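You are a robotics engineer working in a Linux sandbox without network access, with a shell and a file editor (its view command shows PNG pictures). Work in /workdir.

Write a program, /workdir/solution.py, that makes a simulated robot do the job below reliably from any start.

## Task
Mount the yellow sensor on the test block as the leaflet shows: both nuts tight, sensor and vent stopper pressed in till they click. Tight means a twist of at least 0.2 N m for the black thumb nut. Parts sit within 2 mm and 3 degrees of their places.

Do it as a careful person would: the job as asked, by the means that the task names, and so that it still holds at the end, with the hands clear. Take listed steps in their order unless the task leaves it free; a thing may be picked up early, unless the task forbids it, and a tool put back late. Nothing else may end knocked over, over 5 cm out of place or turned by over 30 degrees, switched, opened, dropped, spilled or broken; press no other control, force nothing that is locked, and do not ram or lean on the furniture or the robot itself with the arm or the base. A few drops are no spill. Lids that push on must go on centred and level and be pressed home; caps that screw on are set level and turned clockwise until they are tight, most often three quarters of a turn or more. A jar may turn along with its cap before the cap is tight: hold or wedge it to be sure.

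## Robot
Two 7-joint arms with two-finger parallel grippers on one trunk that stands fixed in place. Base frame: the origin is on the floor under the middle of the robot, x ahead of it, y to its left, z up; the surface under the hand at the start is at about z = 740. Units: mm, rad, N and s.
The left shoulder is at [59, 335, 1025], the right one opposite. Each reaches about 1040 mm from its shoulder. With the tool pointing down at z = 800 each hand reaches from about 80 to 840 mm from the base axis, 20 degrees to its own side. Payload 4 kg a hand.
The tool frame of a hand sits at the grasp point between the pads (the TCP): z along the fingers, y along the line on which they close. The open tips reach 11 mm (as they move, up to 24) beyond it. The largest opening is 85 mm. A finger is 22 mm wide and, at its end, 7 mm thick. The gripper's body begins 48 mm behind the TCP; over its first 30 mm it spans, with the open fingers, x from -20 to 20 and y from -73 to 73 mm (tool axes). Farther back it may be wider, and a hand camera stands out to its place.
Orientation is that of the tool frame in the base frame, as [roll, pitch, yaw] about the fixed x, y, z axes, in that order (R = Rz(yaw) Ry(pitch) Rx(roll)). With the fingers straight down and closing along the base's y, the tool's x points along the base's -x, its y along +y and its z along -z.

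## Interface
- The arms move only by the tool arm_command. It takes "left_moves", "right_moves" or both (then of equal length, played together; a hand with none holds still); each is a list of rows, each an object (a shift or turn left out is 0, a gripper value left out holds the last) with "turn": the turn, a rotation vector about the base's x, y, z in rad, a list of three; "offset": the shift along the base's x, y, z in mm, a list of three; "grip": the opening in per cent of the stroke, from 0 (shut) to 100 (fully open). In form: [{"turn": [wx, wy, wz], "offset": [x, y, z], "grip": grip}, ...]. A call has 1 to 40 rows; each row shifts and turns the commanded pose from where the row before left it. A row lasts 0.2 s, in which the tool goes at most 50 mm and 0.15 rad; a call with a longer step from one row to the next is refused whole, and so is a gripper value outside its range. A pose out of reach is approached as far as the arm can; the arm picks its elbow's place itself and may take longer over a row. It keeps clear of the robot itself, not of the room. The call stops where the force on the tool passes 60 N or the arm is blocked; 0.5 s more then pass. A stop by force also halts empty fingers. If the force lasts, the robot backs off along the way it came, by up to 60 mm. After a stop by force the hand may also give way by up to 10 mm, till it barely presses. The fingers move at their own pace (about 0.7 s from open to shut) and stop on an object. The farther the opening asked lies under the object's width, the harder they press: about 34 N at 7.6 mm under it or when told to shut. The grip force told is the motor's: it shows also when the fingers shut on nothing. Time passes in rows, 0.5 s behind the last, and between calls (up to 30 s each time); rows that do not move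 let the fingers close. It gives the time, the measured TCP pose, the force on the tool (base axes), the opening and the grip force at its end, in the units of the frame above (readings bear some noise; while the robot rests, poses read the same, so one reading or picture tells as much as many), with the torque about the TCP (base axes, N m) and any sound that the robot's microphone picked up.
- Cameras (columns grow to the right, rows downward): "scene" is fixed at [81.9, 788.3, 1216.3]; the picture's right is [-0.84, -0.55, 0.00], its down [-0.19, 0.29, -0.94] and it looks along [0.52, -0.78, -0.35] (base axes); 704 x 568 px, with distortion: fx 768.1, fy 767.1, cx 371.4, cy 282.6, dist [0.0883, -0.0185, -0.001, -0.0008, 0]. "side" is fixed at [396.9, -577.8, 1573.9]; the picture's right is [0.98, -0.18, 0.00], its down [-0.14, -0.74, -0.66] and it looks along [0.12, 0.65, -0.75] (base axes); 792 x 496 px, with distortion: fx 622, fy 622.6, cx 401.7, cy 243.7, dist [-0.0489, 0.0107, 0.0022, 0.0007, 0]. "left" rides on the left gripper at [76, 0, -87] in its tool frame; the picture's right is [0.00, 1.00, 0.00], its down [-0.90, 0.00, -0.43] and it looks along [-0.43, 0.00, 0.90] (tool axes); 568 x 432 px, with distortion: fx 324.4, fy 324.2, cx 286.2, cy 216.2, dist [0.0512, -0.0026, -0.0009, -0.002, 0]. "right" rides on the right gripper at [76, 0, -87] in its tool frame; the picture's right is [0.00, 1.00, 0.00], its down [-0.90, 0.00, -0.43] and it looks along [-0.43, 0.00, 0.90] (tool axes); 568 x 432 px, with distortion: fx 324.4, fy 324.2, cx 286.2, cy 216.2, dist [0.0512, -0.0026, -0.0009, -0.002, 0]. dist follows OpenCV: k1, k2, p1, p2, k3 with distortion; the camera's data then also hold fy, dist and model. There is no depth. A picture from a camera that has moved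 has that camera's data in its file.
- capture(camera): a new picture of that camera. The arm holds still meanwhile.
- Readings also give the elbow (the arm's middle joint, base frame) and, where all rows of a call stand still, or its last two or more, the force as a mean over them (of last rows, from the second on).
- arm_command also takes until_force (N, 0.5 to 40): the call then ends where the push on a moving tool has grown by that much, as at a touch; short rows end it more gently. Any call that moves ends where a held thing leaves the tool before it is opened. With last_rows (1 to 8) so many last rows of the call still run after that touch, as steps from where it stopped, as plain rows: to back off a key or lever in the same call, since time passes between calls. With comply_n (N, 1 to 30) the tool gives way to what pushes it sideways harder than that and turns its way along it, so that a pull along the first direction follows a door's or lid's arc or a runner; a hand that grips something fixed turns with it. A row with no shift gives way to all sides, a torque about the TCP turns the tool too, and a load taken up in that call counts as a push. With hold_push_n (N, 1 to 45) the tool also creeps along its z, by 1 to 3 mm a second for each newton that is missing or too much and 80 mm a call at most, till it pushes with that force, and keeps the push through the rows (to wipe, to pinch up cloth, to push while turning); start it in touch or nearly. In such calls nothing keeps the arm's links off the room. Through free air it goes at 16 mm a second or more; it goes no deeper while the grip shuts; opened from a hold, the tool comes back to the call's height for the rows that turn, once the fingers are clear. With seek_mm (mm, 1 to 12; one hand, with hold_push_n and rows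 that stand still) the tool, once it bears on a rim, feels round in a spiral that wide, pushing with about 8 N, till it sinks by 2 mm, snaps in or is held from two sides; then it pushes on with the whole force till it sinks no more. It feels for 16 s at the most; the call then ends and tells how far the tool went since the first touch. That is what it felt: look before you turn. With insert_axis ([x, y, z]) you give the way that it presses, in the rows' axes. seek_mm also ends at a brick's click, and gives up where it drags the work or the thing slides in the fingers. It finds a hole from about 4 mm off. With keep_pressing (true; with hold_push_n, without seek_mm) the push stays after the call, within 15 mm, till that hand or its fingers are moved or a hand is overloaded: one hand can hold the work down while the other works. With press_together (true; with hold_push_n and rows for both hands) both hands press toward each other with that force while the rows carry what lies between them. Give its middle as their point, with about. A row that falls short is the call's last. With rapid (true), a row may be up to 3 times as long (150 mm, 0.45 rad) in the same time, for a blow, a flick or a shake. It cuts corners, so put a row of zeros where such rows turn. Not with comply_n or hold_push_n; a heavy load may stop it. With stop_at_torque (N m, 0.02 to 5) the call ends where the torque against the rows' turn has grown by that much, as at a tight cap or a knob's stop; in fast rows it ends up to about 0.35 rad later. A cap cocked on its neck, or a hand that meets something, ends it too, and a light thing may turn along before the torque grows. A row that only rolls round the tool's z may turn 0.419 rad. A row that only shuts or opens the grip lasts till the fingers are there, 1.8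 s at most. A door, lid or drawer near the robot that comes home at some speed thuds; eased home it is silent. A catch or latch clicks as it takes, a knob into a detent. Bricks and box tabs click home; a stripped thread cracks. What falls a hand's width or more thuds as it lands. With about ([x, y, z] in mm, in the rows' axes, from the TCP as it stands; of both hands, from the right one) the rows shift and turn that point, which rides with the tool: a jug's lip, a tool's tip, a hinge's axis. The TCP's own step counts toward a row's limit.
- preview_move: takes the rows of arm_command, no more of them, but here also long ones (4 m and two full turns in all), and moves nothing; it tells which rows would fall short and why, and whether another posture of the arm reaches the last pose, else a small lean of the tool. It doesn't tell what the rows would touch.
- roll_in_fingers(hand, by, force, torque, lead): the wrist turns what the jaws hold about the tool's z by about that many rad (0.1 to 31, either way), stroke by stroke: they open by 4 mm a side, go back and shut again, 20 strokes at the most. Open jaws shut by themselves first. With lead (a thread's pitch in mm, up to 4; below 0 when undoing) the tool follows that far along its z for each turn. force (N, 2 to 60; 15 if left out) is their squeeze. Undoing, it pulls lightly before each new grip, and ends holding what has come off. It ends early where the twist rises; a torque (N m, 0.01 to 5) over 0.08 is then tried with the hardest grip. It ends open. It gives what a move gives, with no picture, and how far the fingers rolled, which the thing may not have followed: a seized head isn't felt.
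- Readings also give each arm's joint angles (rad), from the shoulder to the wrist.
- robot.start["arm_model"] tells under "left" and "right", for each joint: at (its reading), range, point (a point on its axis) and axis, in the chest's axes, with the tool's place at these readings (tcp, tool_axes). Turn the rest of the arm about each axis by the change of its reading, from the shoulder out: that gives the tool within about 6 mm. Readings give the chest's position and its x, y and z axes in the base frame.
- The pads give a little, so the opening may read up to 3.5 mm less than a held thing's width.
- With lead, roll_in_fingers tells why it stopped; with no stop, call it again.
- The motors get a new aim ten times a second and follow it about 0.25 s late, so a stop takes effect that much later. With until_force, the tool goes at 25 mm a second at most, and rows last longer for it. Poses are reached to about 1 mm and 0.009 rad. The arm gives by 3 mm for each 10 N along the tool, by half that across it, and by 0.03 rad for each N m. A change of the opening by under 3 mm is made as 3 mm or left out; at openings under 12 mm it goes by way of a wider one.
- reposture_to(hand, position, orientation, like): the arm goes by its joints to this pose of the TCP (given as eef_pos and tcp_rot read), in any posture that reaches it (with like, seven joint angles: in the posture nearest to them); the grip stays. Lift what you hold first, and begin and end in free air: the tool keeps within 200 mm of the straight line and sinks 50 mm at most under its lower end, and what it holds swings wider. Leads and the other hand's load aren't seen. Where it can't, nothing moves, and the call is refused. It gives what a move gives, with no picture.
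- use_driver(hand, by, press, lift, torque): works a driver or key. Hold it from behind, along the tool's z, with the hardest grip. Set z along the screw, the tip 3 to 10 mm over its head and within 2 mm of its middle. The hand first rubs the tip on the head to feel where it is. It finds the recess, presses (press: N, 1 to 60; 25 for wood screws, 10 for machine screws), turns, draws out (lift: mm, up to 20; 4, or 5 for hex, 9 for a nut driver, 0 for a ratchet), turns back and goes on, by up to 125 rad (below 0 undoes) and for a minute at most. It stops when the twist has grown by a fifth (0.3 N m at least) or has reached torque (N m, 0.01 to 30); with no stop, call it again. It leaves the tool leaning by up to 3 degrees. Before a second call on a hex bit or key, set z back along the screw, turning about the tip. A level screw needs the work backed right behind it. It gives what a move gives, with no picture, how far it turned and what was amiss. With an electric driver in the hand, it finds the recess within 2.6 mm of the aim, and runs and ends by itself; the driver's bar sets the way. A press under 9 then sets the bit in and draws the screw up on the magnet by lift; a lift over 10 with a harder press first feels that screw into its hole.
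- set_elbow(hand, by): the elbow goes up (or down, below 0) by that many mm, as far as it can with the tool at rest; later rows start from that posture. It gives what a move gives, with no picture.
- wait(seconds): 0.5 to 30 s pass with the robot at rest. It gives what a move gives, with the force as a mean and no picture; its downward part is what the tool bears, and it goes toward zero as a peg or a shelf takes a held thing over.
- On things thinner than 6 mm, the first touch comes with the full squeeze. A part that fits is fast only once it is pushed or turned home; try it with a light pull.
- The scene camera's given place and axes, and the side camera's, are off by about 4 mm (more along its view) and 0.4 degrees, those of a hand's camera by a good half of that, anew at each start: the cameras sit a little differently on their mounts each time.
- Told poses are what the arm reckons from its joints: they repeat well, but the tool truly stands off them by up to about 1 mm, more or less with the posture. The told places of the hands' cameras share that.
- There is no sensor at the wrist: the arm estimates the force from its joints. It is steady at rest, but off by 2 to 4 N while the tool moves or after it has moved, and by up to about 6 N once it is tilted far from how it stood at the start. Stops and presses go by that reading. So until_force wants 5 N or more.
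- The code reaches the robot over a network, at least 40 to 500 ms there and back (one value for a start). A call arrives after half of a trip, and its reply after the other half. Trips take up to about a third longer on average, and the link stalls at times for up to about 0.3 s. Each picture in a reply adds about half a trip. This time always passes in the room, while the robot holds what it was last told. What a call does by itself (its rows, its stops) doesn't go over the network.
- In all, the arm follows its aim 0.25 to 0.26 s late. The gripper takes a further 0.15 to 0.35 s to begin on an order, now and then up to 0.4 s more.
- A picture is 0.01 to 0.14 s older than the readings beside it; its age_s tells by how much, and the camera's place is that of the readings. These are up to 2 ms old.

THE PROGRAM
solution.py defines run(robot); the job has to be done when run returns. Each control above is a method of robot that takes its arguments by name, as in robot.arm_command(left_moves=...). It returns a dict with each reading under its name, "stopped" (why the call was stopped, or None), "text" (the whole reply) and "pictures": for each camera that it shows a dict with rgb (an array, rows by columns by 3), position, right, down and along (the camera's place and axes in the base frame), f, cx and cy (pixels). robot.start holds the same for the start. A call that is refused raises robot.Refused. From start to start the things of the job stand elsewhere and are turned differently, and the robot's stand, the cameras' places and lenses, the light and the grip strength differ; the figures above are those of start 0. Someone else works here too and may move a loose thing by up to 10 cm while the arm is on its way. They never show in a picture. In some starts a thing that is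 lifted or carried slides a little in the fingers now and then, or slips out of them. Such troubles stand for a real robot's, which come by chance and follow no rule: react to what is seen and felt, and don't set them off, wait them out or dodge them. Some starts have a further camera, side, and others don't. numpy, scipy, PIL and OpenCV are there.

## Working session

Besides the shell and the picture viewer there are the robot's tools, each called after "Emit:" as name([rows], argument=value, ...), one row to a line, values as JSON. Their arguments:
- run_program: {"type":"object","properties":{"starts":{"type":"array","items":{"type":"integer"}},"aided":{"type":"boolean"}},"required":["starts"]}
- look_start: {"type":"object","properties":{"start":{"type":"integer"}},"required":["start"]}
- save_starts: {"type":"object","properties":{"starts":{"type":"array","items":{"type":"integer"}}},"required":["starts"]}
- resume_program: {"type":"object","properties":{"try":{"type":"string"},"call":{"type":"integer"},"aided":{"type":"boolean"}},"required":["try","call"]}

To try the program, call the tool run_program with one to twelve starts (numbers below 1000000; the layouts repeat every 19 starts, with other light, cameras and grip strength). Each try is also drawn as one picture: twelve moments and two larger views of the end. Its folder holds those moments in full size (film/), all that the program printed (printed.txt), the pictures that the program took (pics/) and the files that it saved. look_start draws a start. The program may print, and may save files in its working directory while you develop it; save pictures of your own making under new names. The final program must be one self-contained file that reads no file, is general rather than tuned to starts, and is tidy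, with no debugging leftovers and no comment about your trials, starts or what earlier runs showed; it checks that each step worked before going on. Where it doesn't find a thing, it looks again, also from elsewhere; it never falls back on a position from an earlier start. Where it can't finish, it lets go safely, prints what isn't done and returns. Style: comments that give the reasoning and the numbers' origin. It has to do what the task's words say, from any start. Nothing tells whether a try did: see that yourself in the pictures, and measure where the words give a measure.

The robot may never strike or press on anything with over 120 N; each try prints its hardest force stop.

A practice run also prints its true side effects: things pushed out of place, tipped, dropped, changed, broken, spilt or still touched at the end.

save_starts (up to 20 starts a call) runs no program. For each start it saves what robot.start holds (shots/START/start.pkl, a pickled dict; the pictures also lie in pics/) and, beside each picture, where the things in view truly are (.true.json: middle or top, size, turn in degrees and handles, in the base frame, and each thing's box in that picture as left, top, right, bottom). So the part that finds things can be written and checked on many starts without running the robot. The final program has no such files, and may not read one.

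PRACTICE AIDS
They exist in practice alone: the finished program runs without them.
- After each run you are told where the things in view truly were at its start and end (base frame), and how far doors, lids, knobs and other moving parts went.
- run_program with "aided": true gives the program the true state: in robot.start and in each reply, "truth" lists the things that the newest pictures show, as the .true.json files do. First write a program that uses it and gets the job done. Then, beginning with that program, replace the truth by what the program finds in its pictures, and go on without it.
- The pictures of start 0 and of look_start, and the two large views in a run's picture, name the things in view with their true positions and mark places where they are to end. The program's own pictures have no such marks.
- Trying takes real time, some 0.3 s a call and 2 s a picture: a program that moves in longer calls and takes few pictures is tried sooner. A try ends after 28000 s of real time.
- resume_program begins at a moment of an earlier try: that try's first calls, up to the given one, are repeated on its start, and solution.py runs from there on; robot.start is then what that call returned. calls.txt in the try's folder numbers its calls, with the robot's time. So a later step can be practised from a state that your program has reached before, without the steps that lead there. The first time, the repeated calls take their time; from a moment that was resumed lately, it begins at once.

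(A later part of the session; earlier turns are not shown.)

View /workdir/v/scenes0.png

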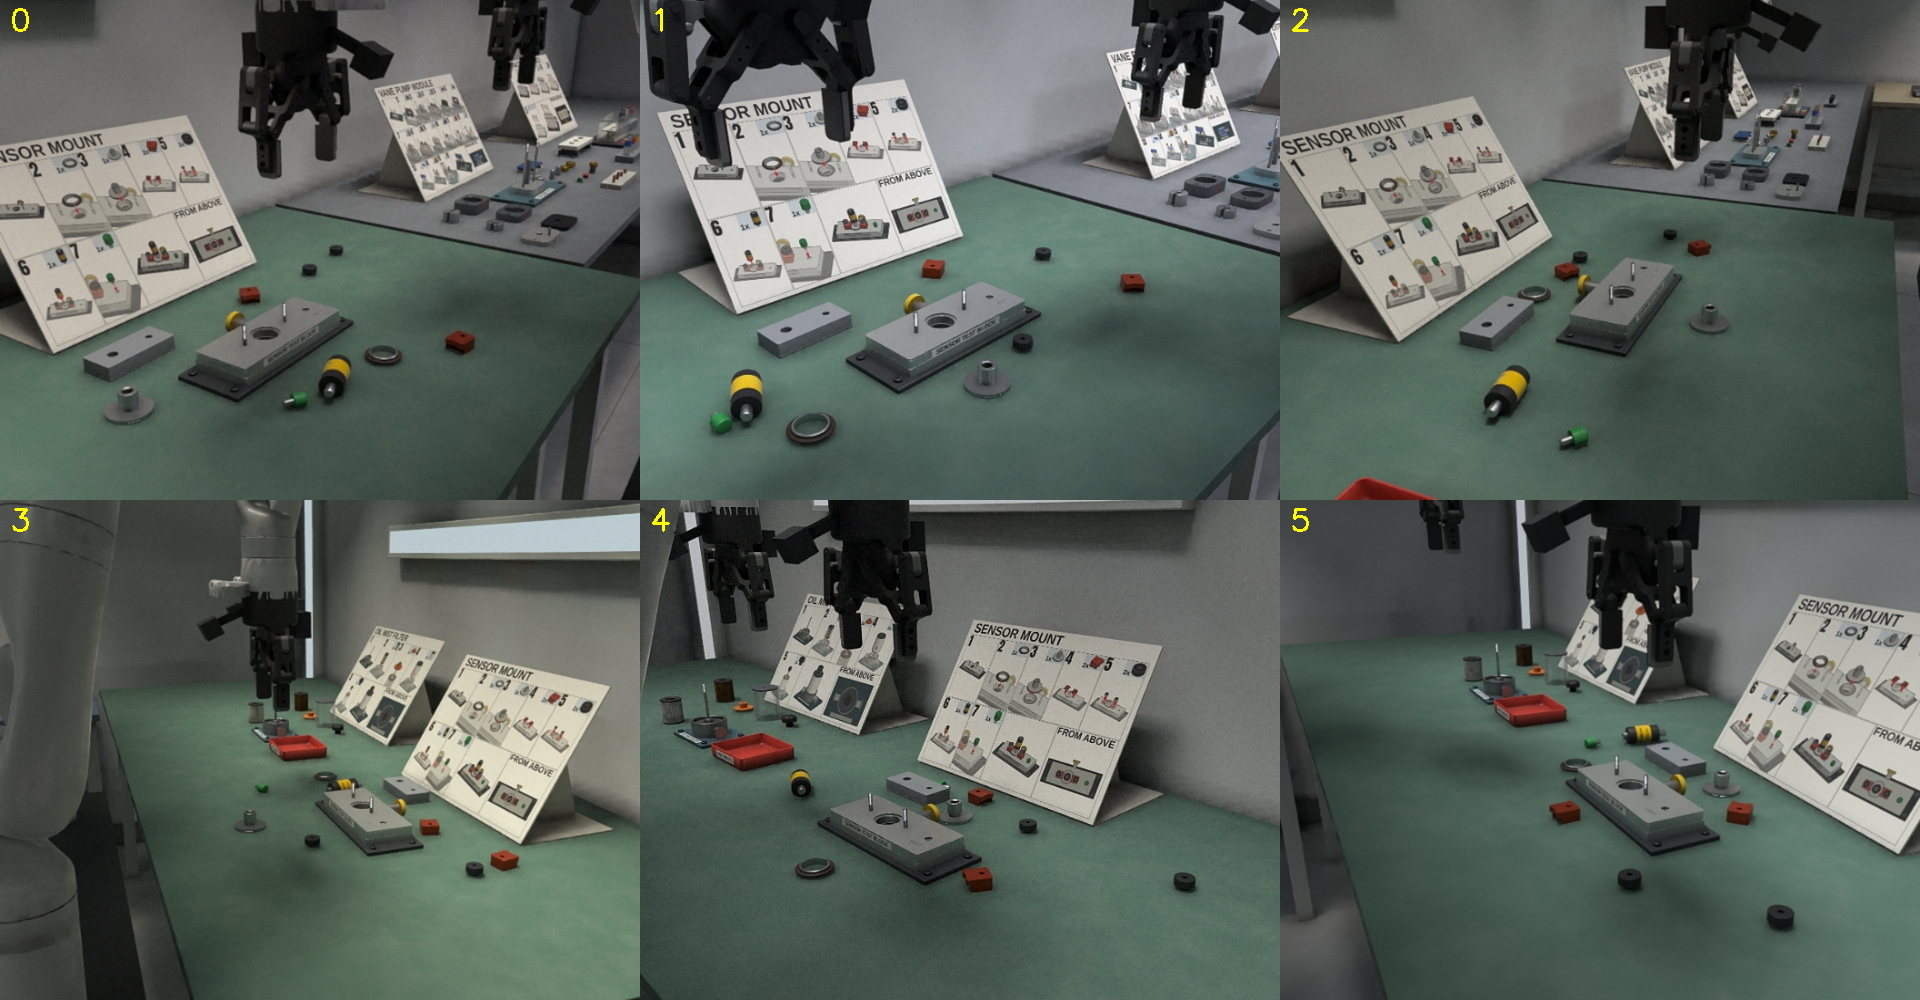

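View /workdir/v/scenes6.png

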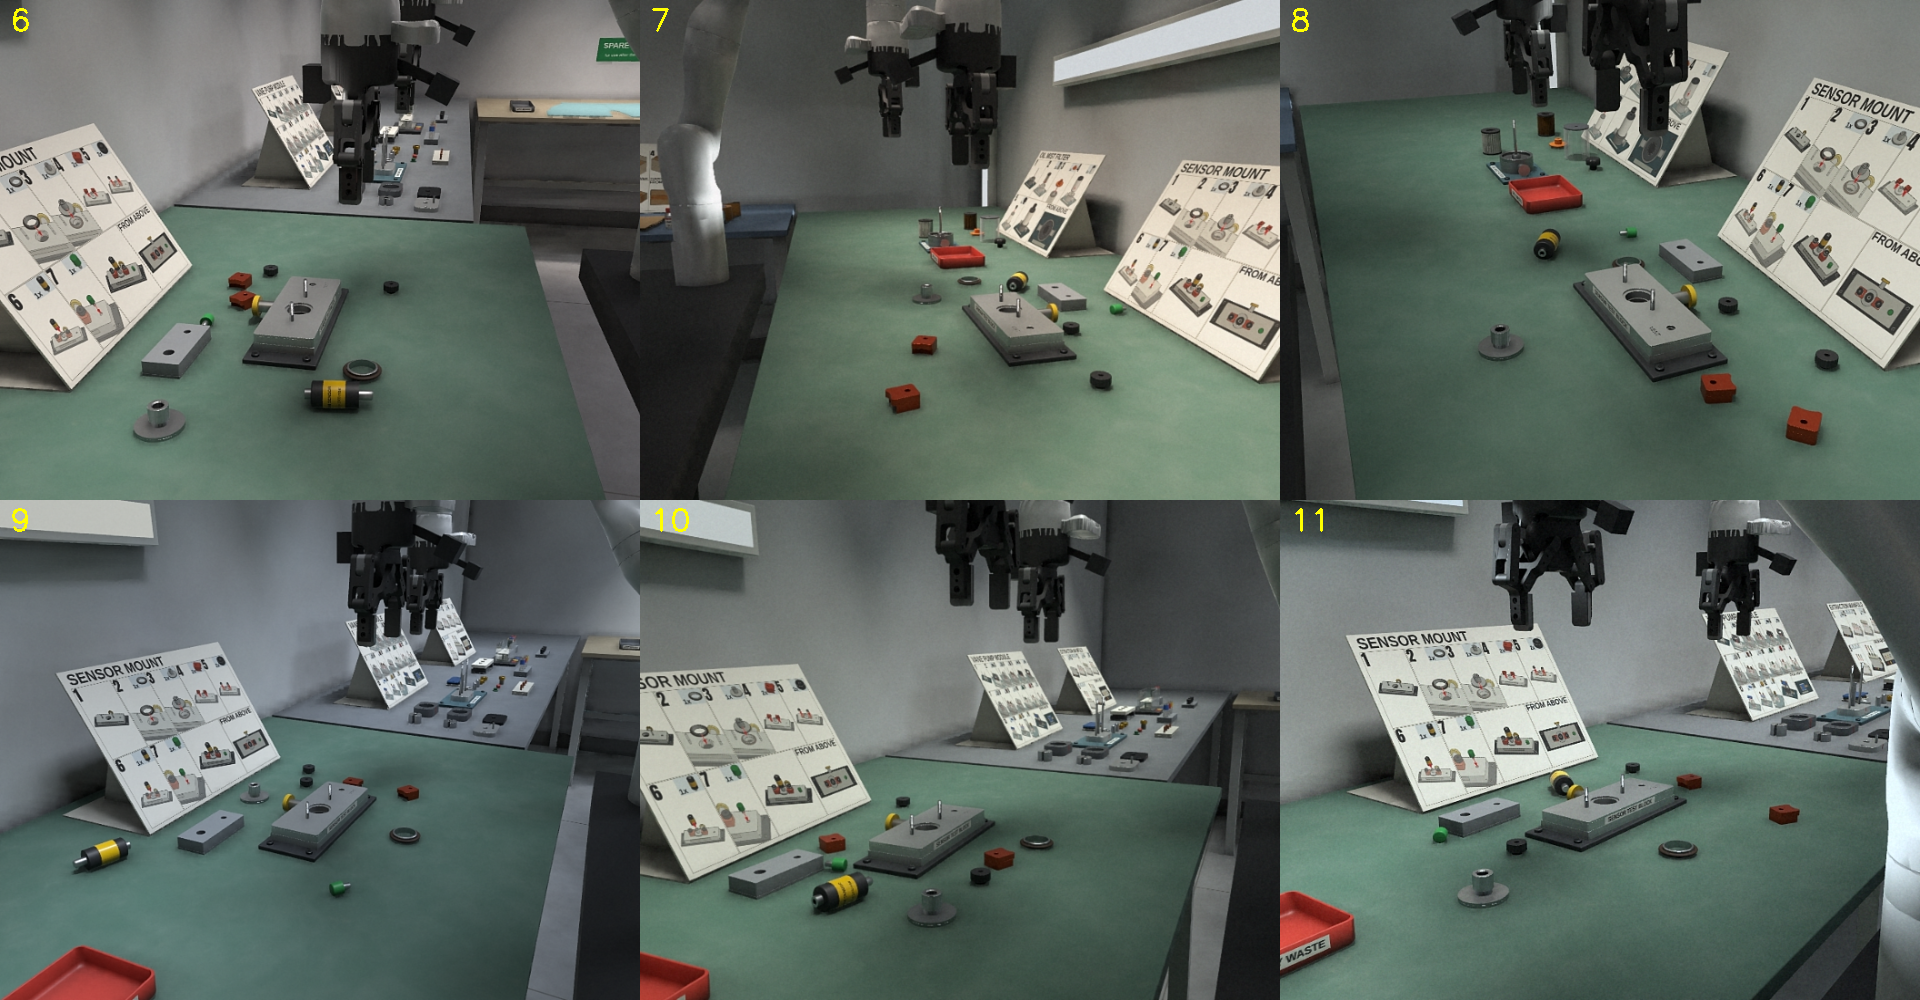

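View /workdir/v/scenes12.png

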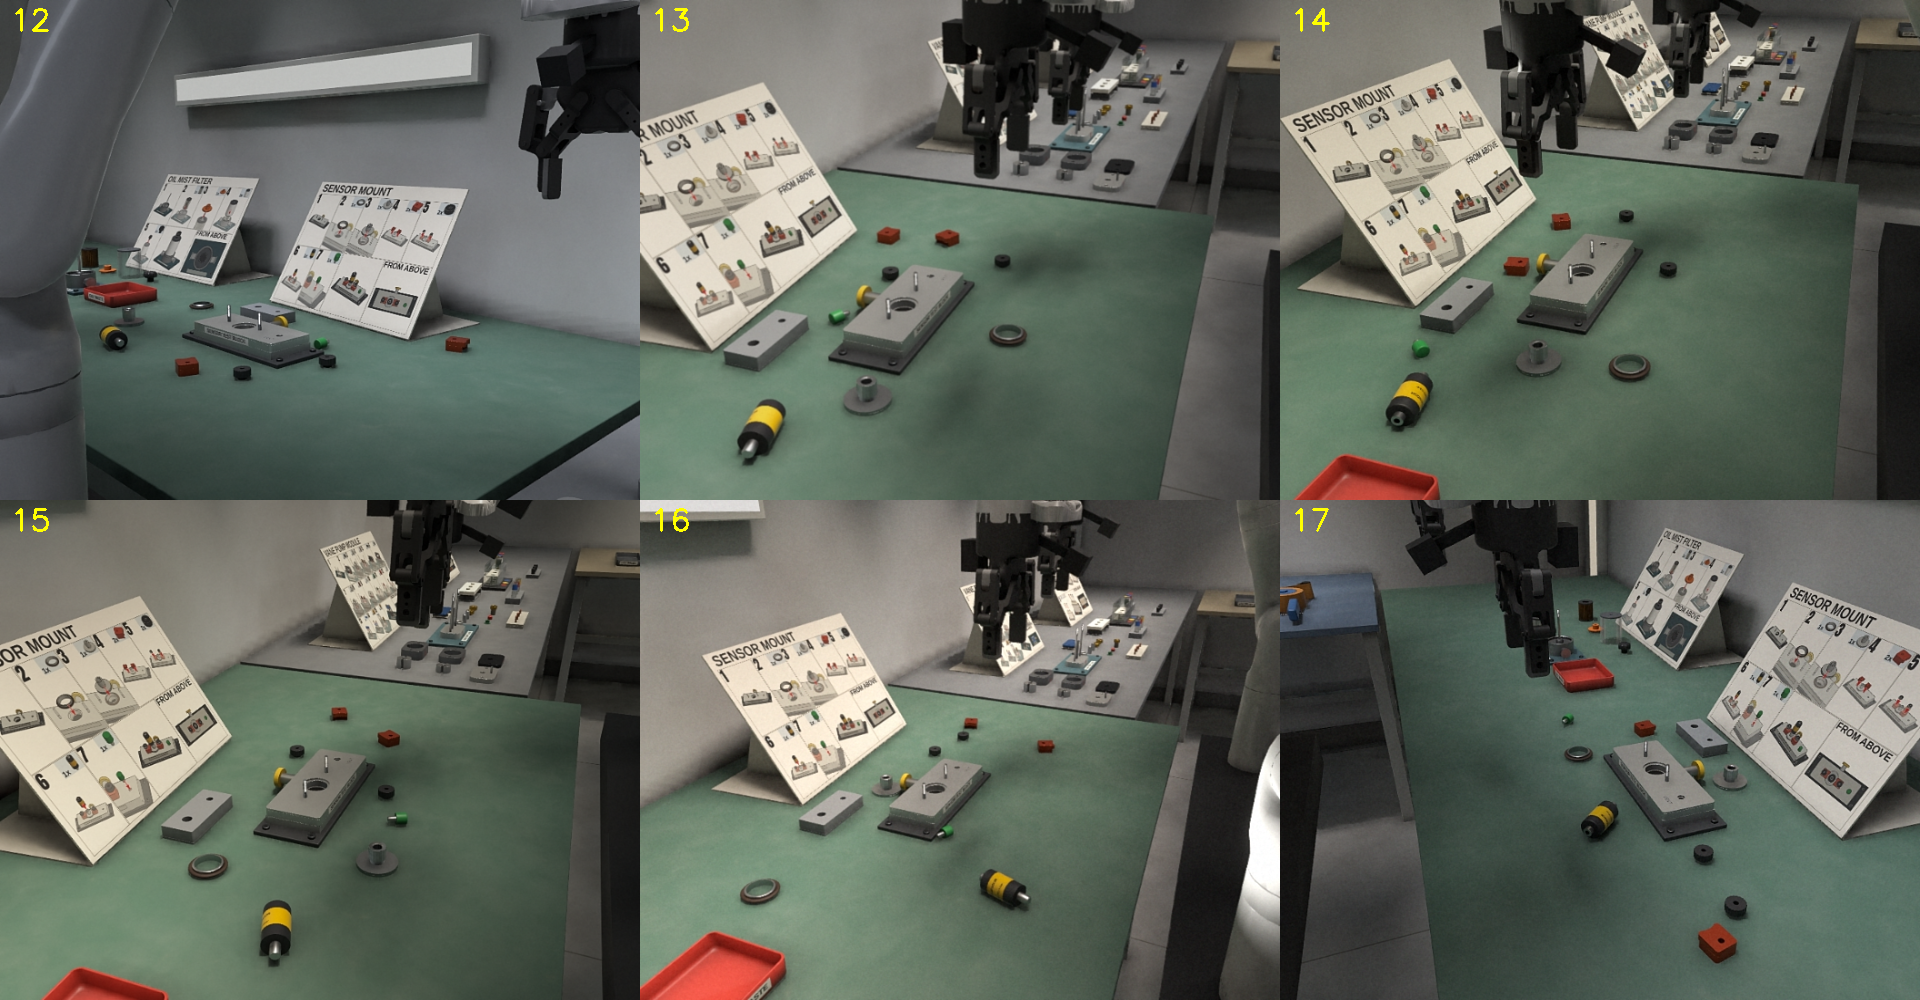

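```bash
cd /workdir; cat > solution.py <<'E'
import numpy as np, pickle
from scipy.spatial.transform import Rotation as Rot
DOWN=np.array([[-1.,0,0],[0,1,0],[0,0,-1]])
def Rz(a): return Rot.from_rotvec([0,0,a]).as_matrix()
def Ry(a): return Rot.from_rotvec([0,a,0]).as_matrix()
def Rx(a): return Rot.from_rotvec([a,0,0]).as_matrix()
class B:
    def __init__(s,r): s.r=r; s.last=r.start
    def pose(s,h): return np.array(s.last[h+'_eef_pos'],float), Rot.from_euler('xyz',s.last[h+'_tcp_rot']).as_matrix()
    def go(s,h,p,R,grip=None):
        p0,R0=s.pose(h); d=np.array(p)-p0; w=Rot.from_matrix(R@R0.T).as_rotvec()
        n=int(max(1,np.ceil(np.linalg.norm(d)/45),np.ceil(np.linalg.norm(w)/0.14)))
        rows=[{'offset':list(map(float,d/n)),'turn':list(map(float,w/n))} for i in range(n)]
        if grip is not None: rows[0]['grip']=grip
        s.last=s.r.arm_command(**{h+'_moves':rows})
        p1,R1=s.pose(h)
        print('go',h,np.round(p,1),'err',np.round(p1-p,1),np.round(Rot.from_matrix(R1@R.T).as_rotvec(),3),s.last['stopped'],list(s.last.get('pictures',{})), s.last['time_s'])
    def look(s,h,target,dist,R):
        cam=np.array([76,0,-87.]); al=np.array([-0.43,0,0.903])
        p=np.array(target)-R@(cam+al*dist)
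        s.go(h,p,R)
        r=s.r.capture(camera=h)
        return r
def run(robot):
    b=B(robot)
    print([a for a in dir(robot) if not a.startswith('_')])
    b.go('right',[400,-400,1050],DOWN)
    print(b.last['text'])
    print(b.last.keys())
    R=Ry(-0.6)@DOWN
    for y in (200,100,0):
        for (x,z) in ((900,880),(860,800)):
            r=b.look('left',[x,y,z],230,R if z>850 else Ry(-0.45)@DOWN)
    print(r['text'], r.keys())
    b.go('left',[600,150,950],DOWN)
    for t in ([650,120,775],[504,150,756],[519,213,749],[673,326,755],[493,49,745],[770,240,762],[418,-34,749],[766,5,749],[754,-143,748]):
        b.look('left',t,190,DOWN)
    print(b.last['text'])
E
```

```text
(no output)
```

Emit:
run_program(starts=[0], aided=true)

```text
start 0: the program ran to its end; ended at 45 s after 32 calls; force stops 0; side effects: none; picture: runs/002_start0/film.png
truly, at the start (base frame, mm): centring ring middle [493.0, 49.0, 745.0], turned -60.0 degrees; adapter flange middle [673.0, 326.0, 755.0], turned -147.0 degrees; claw clamp middle [418.0, -34.0, 749.0], turned -99.0 degrees; claw clamp middle [766.0, 5.0, 749.0], turned -40.0 degrees; black thumb nut middle [754.0, -143.0, 748.0], turned 97.0 degrees; black thumb nut middle [771.0, -255.0, 748.0], turned -82.0 degrees; yellow sensor middle [504.0, 150.0, 756.0], turned -67.0 degrees; vent stopper middle [519.0, 213.0, 749.0], turned -120.0 degrees; sensor stand middle [770.0, 240.0, 751.0], turned -90.0 degrees
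truly, at the end (base frame, mm): centring ring middle [493.0, 49.0, 745.0], turned -60.0 degrees; adapter flange middle [673.0, 326.0, 755.0], turned -147.0 degrees; claw clamp middle [418.0, -34.0, 749.0], turned -99.0 degrees; claw clamp middle [766.0, 5.0, 749.0], turned -40.0 degrees; black thumb nut middle [754.0, -143.0, 748.0], turned 97.0 degrees; black thumb nut middle [771.0, -255.0, 748.0], turned -82.0 degrees; yellow sensor middle [504.0, 150.0, 756.0], turned -67.0 degrees; vent stopper middle [519.0, 213.0, 749.0], turned -120.0 degrees; sensor leaflet middle [959.0, 80.0, 873.0], turned -90.0 degrees; sensor stand middle [770.0, 240.0, 751.0], turned -90.0 degrees; silver end plate middle [480.0, -560.0, 755.0], turned -90.0 degrees; black middle plate middle [480.0, -680.0, 745.0], turned -90.0 degrees; thin stator middle [580.0, -680.0, 749.0], turned -90.0 degrees
e', 'right_width', 'right_grasp_force', 'right_joint angles', 'right_elbow', "right joints allow a turn about the tool's z of", 'chest position', 'chest axes', 'truth', 'pictures'])
go left [813.  200.  966.7] err [-0.5  0.5  0.2] [0.    0.005 0.002] None [] 4.6
go left [786.9 200.  898.7] err [ 0.4 -0.1 -1.3] [-0.001 -0.002 -0.001] None [] 6.9
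go left [813.  100.  966.7] err [0.6 0.9 1.2] [ 0.001 -0.    -0.001] None [] 9.5
go left [786.9 100.  898.7] err [-0.9 -1.4 -1.7] [-0.001 -0.002 -0.002] None [] 11.8
go left [813.    0.  966.7] err [ 0.1  0.9 -0.7] [0.003 0.008 0.009] None [] 13.6
go left [786.9   0.  898.7] err [-0.7 -1.   2.2] [-0.005 -0.01  -0.001] None [] 16.1
taken dict_keys(['stopped', 'text', 'taken', 'truth', 'pictures'])
go left [600 150 950] err [0.5 0.3 0.3] [ 0.     0.005 -0.004] None [] 19.2
go left [644.3 120.  859.6] err [0.7 0.7 0.3] [ 0.004 -0.003 -0.002] None [] 21.3
go left [498.3 150.  840.6] err [-0.2 -1.1 -0.5] [-0.     0.002 -0.002] None [] 24.2
go left [513.3 213.  833.6] err [-0.6 -0.5 -0.3] [-0.004  0.002 -0.002] None [] 25.8
go left [667.3 326.  839.6] err [0.4 1.2 0. ] [-0.004  0.002  0.006] None [] 28.1
go left [487.3  49.  829.6] err [-0.6 -0.3 -0.3] [ 0.009 -0.009  0.001] None [] 30.9
go left [764.3 240.  846.6] err [0.3 0.1 2. ] [-0.002  0.002 -0.002] None [] 34.5
go left [412.3 -34.  833.6] err [ 0.4  0.6 -2. ] [0.001 0.    0.001] None [] 38.7
go left [760.3   5.  833.6] err [-52.8  -5.5   0.6] [-0.004 -0.004  0.002] None [] 43.0
go left [ 748.3 -143.   832.6] err [-41.8 138.4   1.5] [-0.007 -0.005  0.002] None [] 44.6
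time_s: 44.6
left_eef_pos: [706.5, -4.6, 834.1]
left_tcp_rot: [-3.135, 0.005, -3.14]
left_contact_force: [0.9, 0.3, 0.3]
left_wrist_torque: [0.09, -0.06, 0.29]
left_width: 85.1
left_grasp_force: 0.0
left_joint angles: [0.473, 1.407, -0.379, 0.019, 0.375, 1.707, 2.66]
left_elbow: [432.0, 146.0, 1096.1]
left hand out of reach, approached as far as the arm can: row 1 (row 1: joint 4 at its end (1 is at the shoulder); short by 33.0 mm and 0.0 rad)
right_eef_pos: [399.9, -400.1, 1050.2]
right_tcp_rot: [-3.141, 0.0, -3.138]
right_contact_force: [0.1, -1.0, -2.1]
right_wrist_torque: [0.17, 0.09, 0.06]
right_width: 85.1
right_grasp_force: 0.2
right_joint angles: [-1.147, 0.271, -1.178, 1.71, 0.257, 1.333, 3.065]
right_elbow: [95.0, -431.0, 1431.8]
left joints allow a turn about the tool's z of: [0.349, -5.585]
chest position: [-0.1, -0.1, 1024.7]
chest axes: [[1.0, 0.0, 0.0], [0.0, 1.0, 0.0], [0.0, 0.0, 1.0]]
```

```bash
cd /workdir; ls -R runs/002_start0 | head -80; head -c 3000 runs/002_start0/printed.txt; cat runs/002_start0/calls.txt | head
```

```text
runs/002_start0:
calls.txt
film
film.png
pics
printed.txt
solution.py

runs/002_start0/film:
00_0s.png
01_7s.png
02_7s.png
03_12s.png
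04_19s.png
05_24s.png
06_24s.png
07_31s.png
08_39s.png
09_45s.png
10_45s.png
11_45s.png

runs/002_start0/pics:
000_left.json
000_left.png
000_right.json
000_right.png
000_scene.json
000_scene.png
000_side.json
000_side.png
003_left.json
003_left.png
006_left.json
006_left.png
008_left.json
008_left.png
010_left.json
010_left.png
013_left.json
013_left.png
015_left.json
015_left.png
019_left.json
019_left.png
021_left.json
021_left.png
024_left.json
024_left.png
026_left.json
026_left.png
029_left.json
029_left.png
031_left.json
031_left.png
034_left.json
034_left.png
036_left.json
036_left.png
039_left.json
039_left.png
['Refused', 'start']
go right [ 400 -400 1050] err [-0.3 -0.2  0.3] [ 0.004 -0.002  0.004] None [] 2.2
time_s: 2.2
left_eef_pos: [490.2, 234.7, 1059.3]
left_tcp_rot: [-3.14, 0.002, -3.142]
left_contact_force: [0.7, 0.4, -0.2]
left_wrist_torque: [0.0, 0.13, 0.05]
left_width: 85.1
left_grasp_force: 0.0
left_joint angles: [-0.152, 0.367, -0.538, 1.419, 0.187, 1.405, 2.754]
left_elbow: [204.8, 357.8, 1419.0]
right_eef_pos: [399.7, -400.2, 1050.3]
right_tcp_rot: [3.138, 0.002, -3.138]
right_contact_force: [-0.9, 0.8, -0.9]
right_wrist_torque: [-0.13, -0.02, 0.11]
right_width: 85.1
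right_grasp_force: 0.1
right_joint angles: [-1.154, 0.272, -1.183, 1.71, 0.255, 1.333, 3.068]
right_elbow: [95.1, -432.1, 1432.1]
right joints allow a turn about the tool's z of: [6.283, -0.873]
chest position: [-0.1, -0.1, 1024.7]
chest axes: [[1.0, 0.0, 0.0], [0.0, 1.0, 0.0], [0.0, 0.0, 1.0]]
dict_keys(['stopped', 'text', 'time_s', 'left_eef_pos', 'left_tcp_rot', 'left_contact_force', 'left_wrist_torque', 'left_width', 'left_grasp_force', 'left_joint angles', 'left_elbow', 'right_eef_pos', 'right_tcp_rot', 'right_contact_force', 'right_wrist_torque', 'right_width', 'right_grasp_force', 'right_joint angles', 'right_elbow', "right joints allow a turn about the tool's z of", 'chest position', 'chest axes', 'truth', 'pictures'])
go left [813.  200.  966.7] err [-0.5  0.5  0.2] [0.    0.005 0.002] None [] 4.6
go left [786.9 200.  898.7] err [ 0.4 -0.1 -1.3] [-0.001 -0.002 -0.001] None [] 6.9
go left [813.  100.  966.7] err [0.6 0.9 1.2] [ 0.001 -0.    -0.001] None [] 9.5
go left [786.9 100.  898.7] err [-0.9 -1.4 -1.7] [-0.001 -0.002 -0.002] None [] 11.8
go left [813.    0.  966.7] err [ 0.1  0.9 -0.7] [0.003 0.008 0.009] None [] 13.6
go left [786.9   0.  898.7] err [-0.7 -1.   2.2] [-0.005 -0.01  -0.001] None [] 16.1
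taken dict_keys(['stopped', 'text', 'taken', 'truth', 'pictures'])
go left [600 150 950] err [0.5 0.3 0.3] [ 0.     0.005 -0.004] None [] 19.2
go left [644.3 120.  859.6] err [0.7 0.7 0.3] [ 0.004 -0.003 -0.002] None [] 21.3
go left [498.3 150.  840.6] err [-0.2 -1.1 -0.5] [-0.     0.002 -0.002] None [] 24.2
go left [513.3 213.  833.6] err [-0.6 -0.5 -0.3] [-0.004  0.002 -0.002] None [] 25.8
go left [667.3 326.  839.6] err [0.4 1.2 0. ] [-0.004  0.002  0.006] None [] 28.1
go left [487.3  49.  829.6] err [-0.6 -0.3 -0.3] [ 0.009 -0.009  0.001] None [] 30.9
go left [764.3 240.  846.6] err [0.3 0.1 2. ] [-0.002  0.002 -0.002] None [] 34.5
go left [412.3 -34.  833.6] err [ 0.4  0.6 -2. ] [0.001 0.    0.001] None [] 38.7
go left [760.3   5.  833.6] err [-52.8  -5.5   0.6] [-0.004 -0.004  0.002] None [] 43.0
go left [ 748.3 -143.   832.6] err [-41.8 138.4   1.5] [-0.007 -0.005  0.002] None [] 44.6
time_s: 44.6
left_eef_pos: [706.5, -4.6, 834.1]
left_tcp_rot: [-3.135, 0.005, -3.14]
left_contact_force: [0.9, 0.3, 0.3]
left_wrist_torque: [0.09, -0.06, 0.29]
left_width: 85.1
left_grasp_force: 0.0
left_joint angles: [0.473, 1.407, -0.379, 0.019, 0.375, 1.707, 2.66]
left_elbo1 2.2 s arm_command
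2 4.6 s arm_command
3 4.9 s capture
4 6.9 s arm_command
5 7.2 s capture
6 9.5 s arm_command
7 9.8 s capture
8 11.8 s arm_command
9 12.1 s capture
10 13.6 s arm_command
```

```bash
cd /workdir; cat > mont.py <<'E'
import sys, cv2, numpy as np
# usage: mont.py out cols scale files...
out, cols, sc = sys.argv[1], int(sys.argv[2]), float(sys.argv[3])
ims=[]
for f in sys.argv[4:]:
    crop=None
    if ':' in f:
        f,c=f.split(':'); crop=list(map(int,c.split(',')))
    im=cv2.imread(f)
    if crop: im=im[crop[1]:crop[3],crop[0]:crop[2]]
    im=cv2.resize(im,None,fx=sc,fy=sc,interpolation=cv2.INTER_CUBIC if sc>1 else cv2.INTER_AREA)
    cv2.putText(im,'/'.join(f.split('/')[-3:]).replace('/pics','').replace('.png',''),(4,14),0,0.45,(0,255,255),1)
    ims.append(im)
H=max(i.shape[0] for i in ims); W=max(i.shape[1] for i in ims)
rows=(len(ims)+cols-1)//cols
M=np.zeros((rows*H,cols*W,3),np.uint8)
for k,i in enumerate(ims): M[k//cols*H:k//cols*H+i.shape[0],k%cols*W:k%cols*W+i.shape[1]]=i
cv2.imwrite(out,M)
E
P=runs/002_start0/pics; python3 mont.py v/a.png 3 1.15 $P/003_left.png $P/008_left.png $P/013_left.png $P/006_left.png $P/010_left.png $P/015_left.png;  python3 mont.py v/b.png 3 1.15 $P/019_left.png $P/021_left.png $P/024_left.png $P/026_left.png $P/029_left.png $P/031_left.png $P/034_left.png $P/036_left.png $P/039_left.png
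```

```text
(no output)
```

View /workdir/v/a.png

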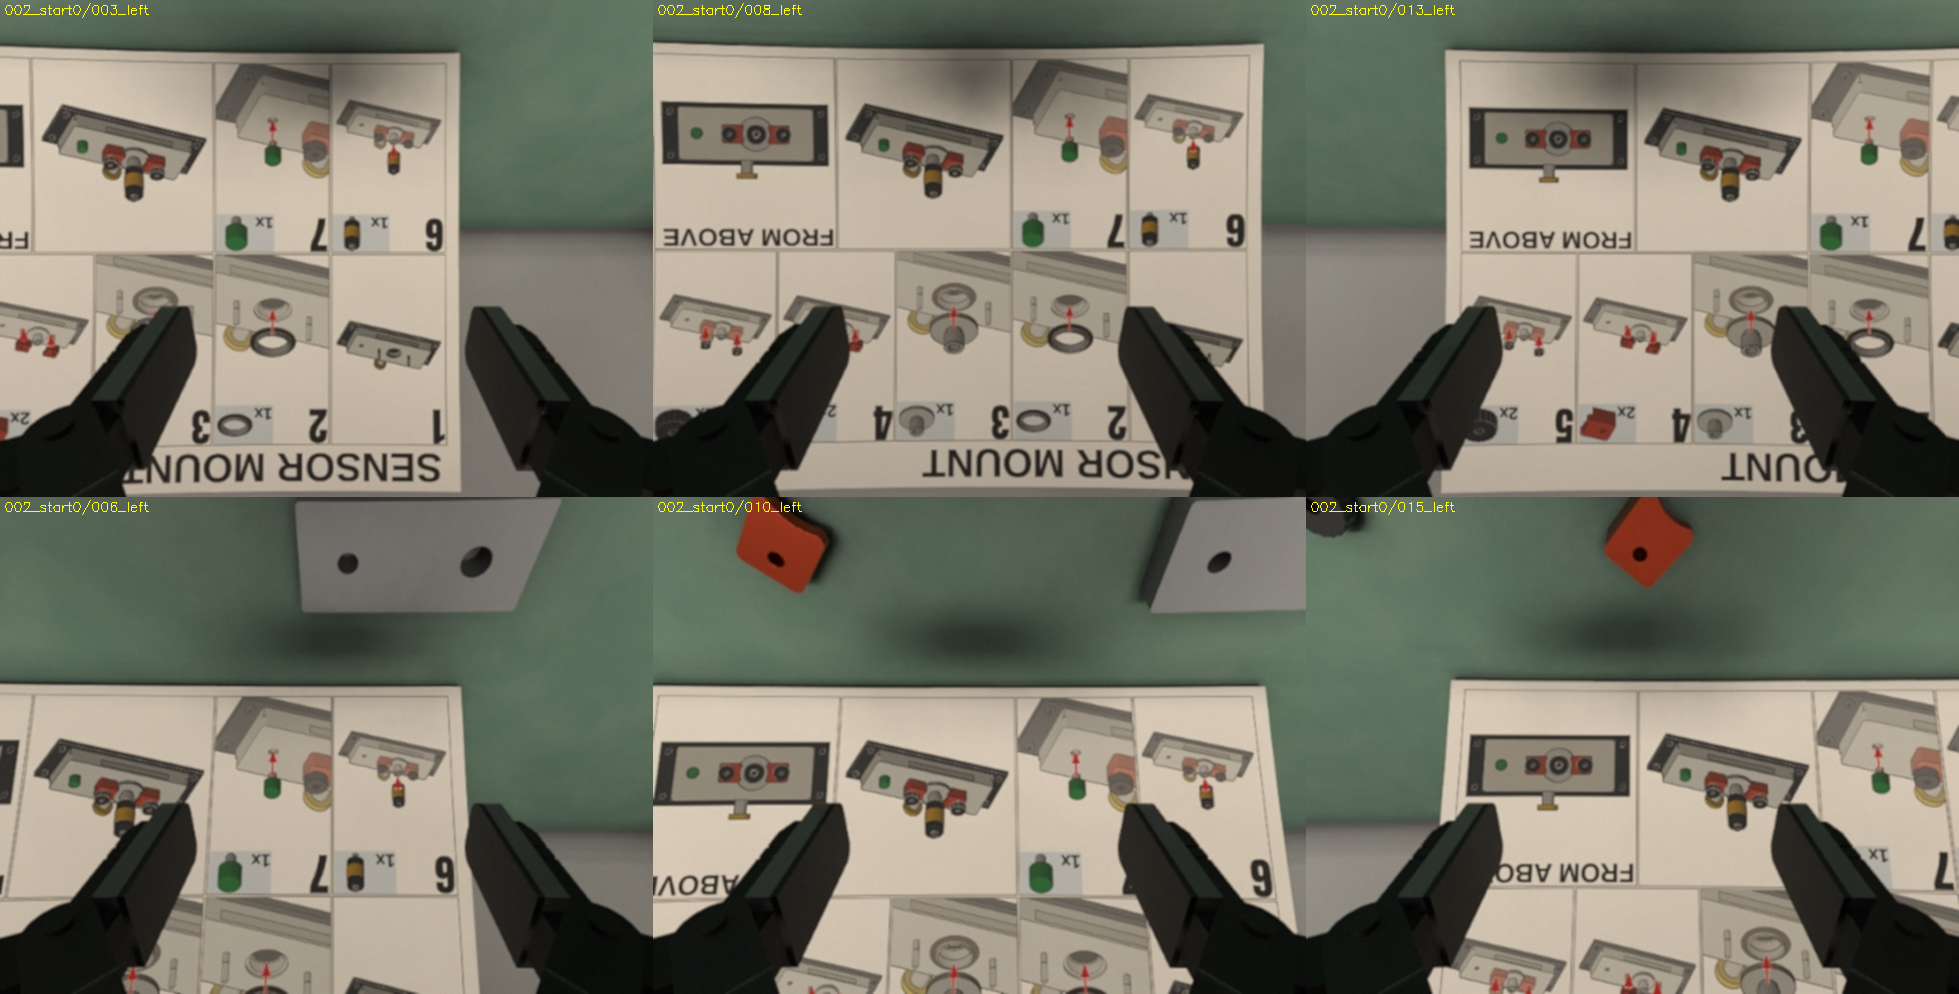

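View /workdir/v/b.png

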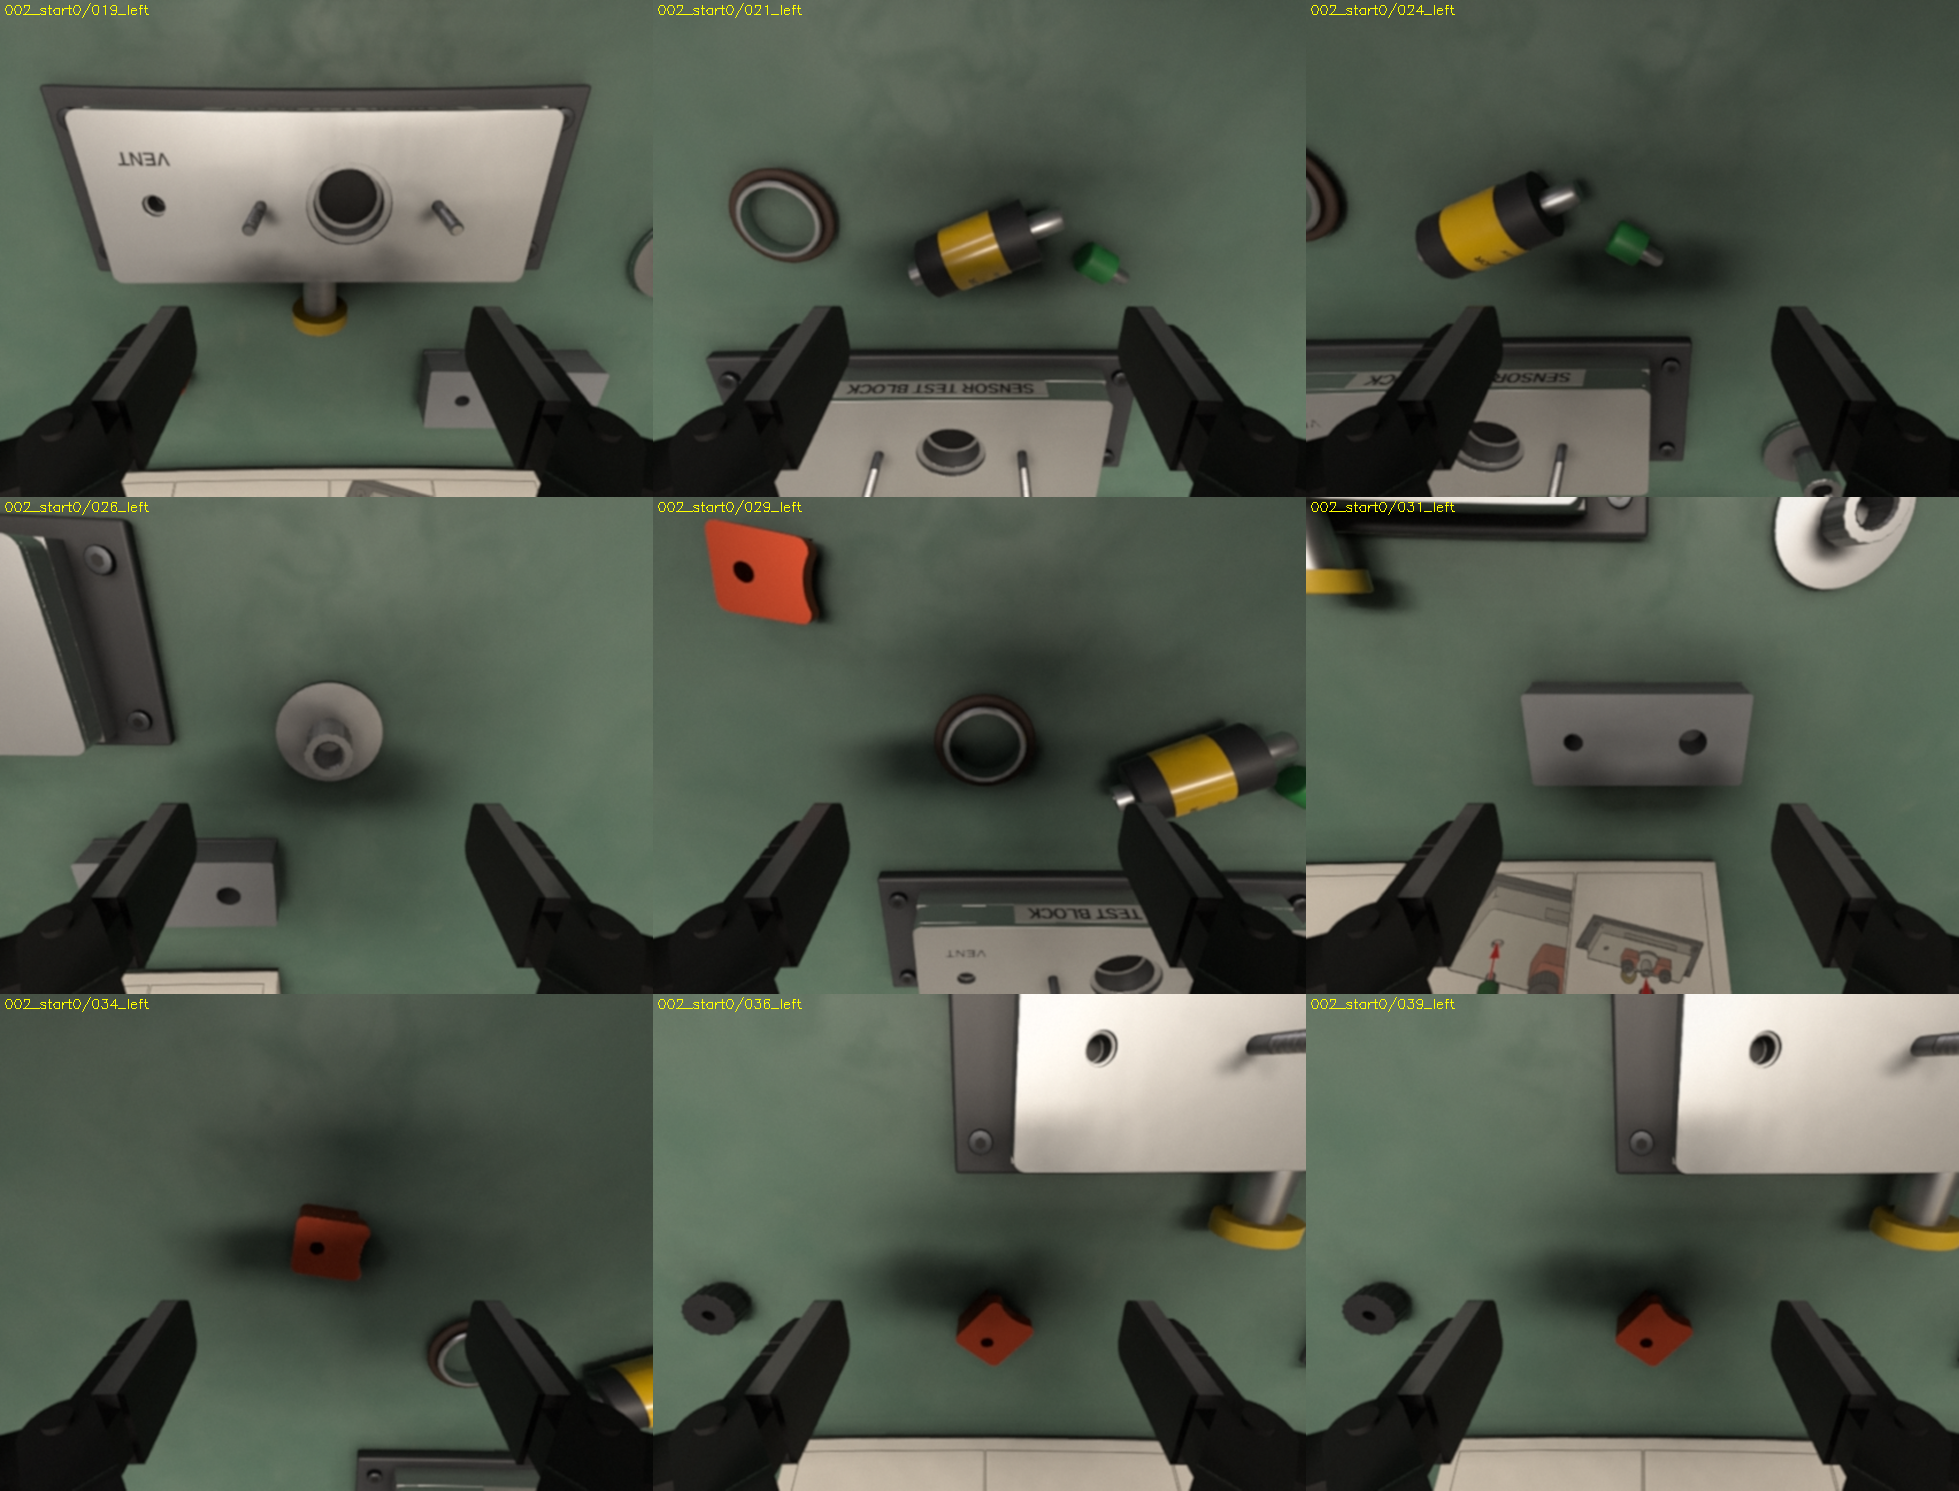

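```bash
cd /workdir
cat > ortho0.py <<'E'
import pickle, numpy as np, cv2
def proj(p,X):
    Rm=np.array([p['right'],p['down'],p['along']]); c=(X-np.array(p['position']))@Rm.T
    x=c[...,0]/c[...,2]; y=c[...,1]/c[...,2]; k1,k2,p1,p2,k3=p['dist']; r=x*x+y*y; s=1+k1*r+k2*r*r
    return np.stack([p['f']*(x*s+2*p1*x*y+p2*(r+2*x*x))+p['cx'],p['fy']*(y*s+p1*(r+2*y*y)+2*p2*x*y)+p['cy']],-1)
ims=[]
for s in range(19):
    st=pickle.load(open(f'shots/{s}/start.pkl','rb'))
    sh=[]
    for h in('left','right'):
        g=cv2.cvtColor(st['pictures'][h]['rgb'],cv2.COLOR_RGB2GRAY).astype(np.float32)
        a=np.hypot(*np.gradient(g)); b=np.hypot(*np.gradient(cv2.GaussianBlur(g,(0,0),2)))
        sh.append((round(float(np.percentile(a,99.7)/np.percentile(b,99.7)),2), round(float(np.std((g-cv2.GaussianBlur(g,(0,0),1.5))[10:60,250:320])),2), st['pictures'][h]['rgb'][10:60,250:320].mean((0,1)).round().tolist()))
    print(s,sh)
    xs=np.arange(1000,300,-2.5); ys=np.arange(500,-450,-2.5)
    X=np.stack(np.broadcast_arrays(xs[:,None],ys[None],775.),-1)
    uv=proj(st['pictures']['side'],X).astype(np.float32)
    im=cv2.remap(st['pictures']['side']['rgb'],uv[...,0],uv[...,1],1)[:,:,::-1].copy()
    for x in (600,650): im[int((1000-x)/2.5),::4]=(0,0,255)
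    for y in range(-200,201,100): im[::4,int((500-y)/2.5)]=(0,0,255) if y else (255,0,0)
    cv2.putText(im,str(s),(10,30),0,1,(0,255,255),2); ims.append(im)
ims.append(im*0)
cv2.imwrite('v/a.png',np.vstack([np.hstack(ims[k:k+5]) for k in range(0,20,5)]))
E
python3 ortho0.py
```

```text
0 [(2.14, 0.7, [82.0, 91.0, 79.0]), (2.95, 1.32, [83.0, 94.0, 84.0])]
1 [(2.29, 1.12, [104.0, 122.0, 114.0]), (2.69, 0.73, [93.0, 107.0, 99.0])]
2 [(2.48, 1.12, [86.0, 98.0, 91.0]), (2.59, 1.03, [67.0, 78.0, 70.0])]
3 [(2.36, 1.67, [113.0, 128.0, 112.0]), (2.5, 1.99, [94.0, 104.0, 89.0])]
4 [(3.09, 1.88, [101.0, 113.0, 99.0]), (2.15, 2.09, [90.0, 100.0, 87.0])]
5 [(2.44, 1.33, [87.0, 100.0, 91.0]), (2.37, 1.08, [67.0, 80.0, 72.0])]
6 [(2.81, 0.97, [92.0, 108.0, 96.0]), (2.49, 0.87, [84.0, 103.0, 93.0])]
7 [(2.5, 0.9, [114.0, 118.0, 98.0]), (2.92, 1.51, [95.0, 106.0, 90.0])]
8 [(1.98, 1.63, [128.0, 151.0, 132.0]), (2.9, 1.6, [111.0, 130.0, 116.0])]
9 [(2.88, 2.12, [85.0, 103.0, 97.0]), (2.73, 1.24, [82.0, 98.0, 96.0])]
10 [(2.46, 1.78, [80.0, 95.0, 84.0]), (2.83, 1.01, [77.0, 91.0, 83.0])]
11 [(2.29, 1.24, [119.0, 137.0, 120.0]), (2.46, 1.94, [110.0, 124.0, 109.0])]
12 [(2.63, 0.92, [78.0, 90.0, 86.0]), (2.01, 1.72, [104.0, 101.0, 103.0])]
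13 [(3.24, 1.51, [89.0, 102.0, 92.0]), (2.17, 1.16, [103.0, 118.0, 104.0])]
14 [(2.61, 8.97, [102.0, 112.0, 95.0]), (2.28, 0.83, [97.0, 110.0, 89.0])]
15 [(2.68, 0.77, [99.0, 109.0, 92.0]), (2.69, 1.11, [111.0, 121.0, 100.0])]
16 [(2.47, 1.49, [92.0, 102.0, 91.0]), (2.31, 0.85, [93.0, 108.0, 98.0])]
17 [(2.59, 2.83, [72.0, 78.0, 74.0]), (2.65, 2.05, [85.0, 89.0, 79.0])]
18 [(2.63, 0.75, [81.0, 95.0, 85.0]), (2.1, 1.22, [83.0, 92.0, 82.0])]
```

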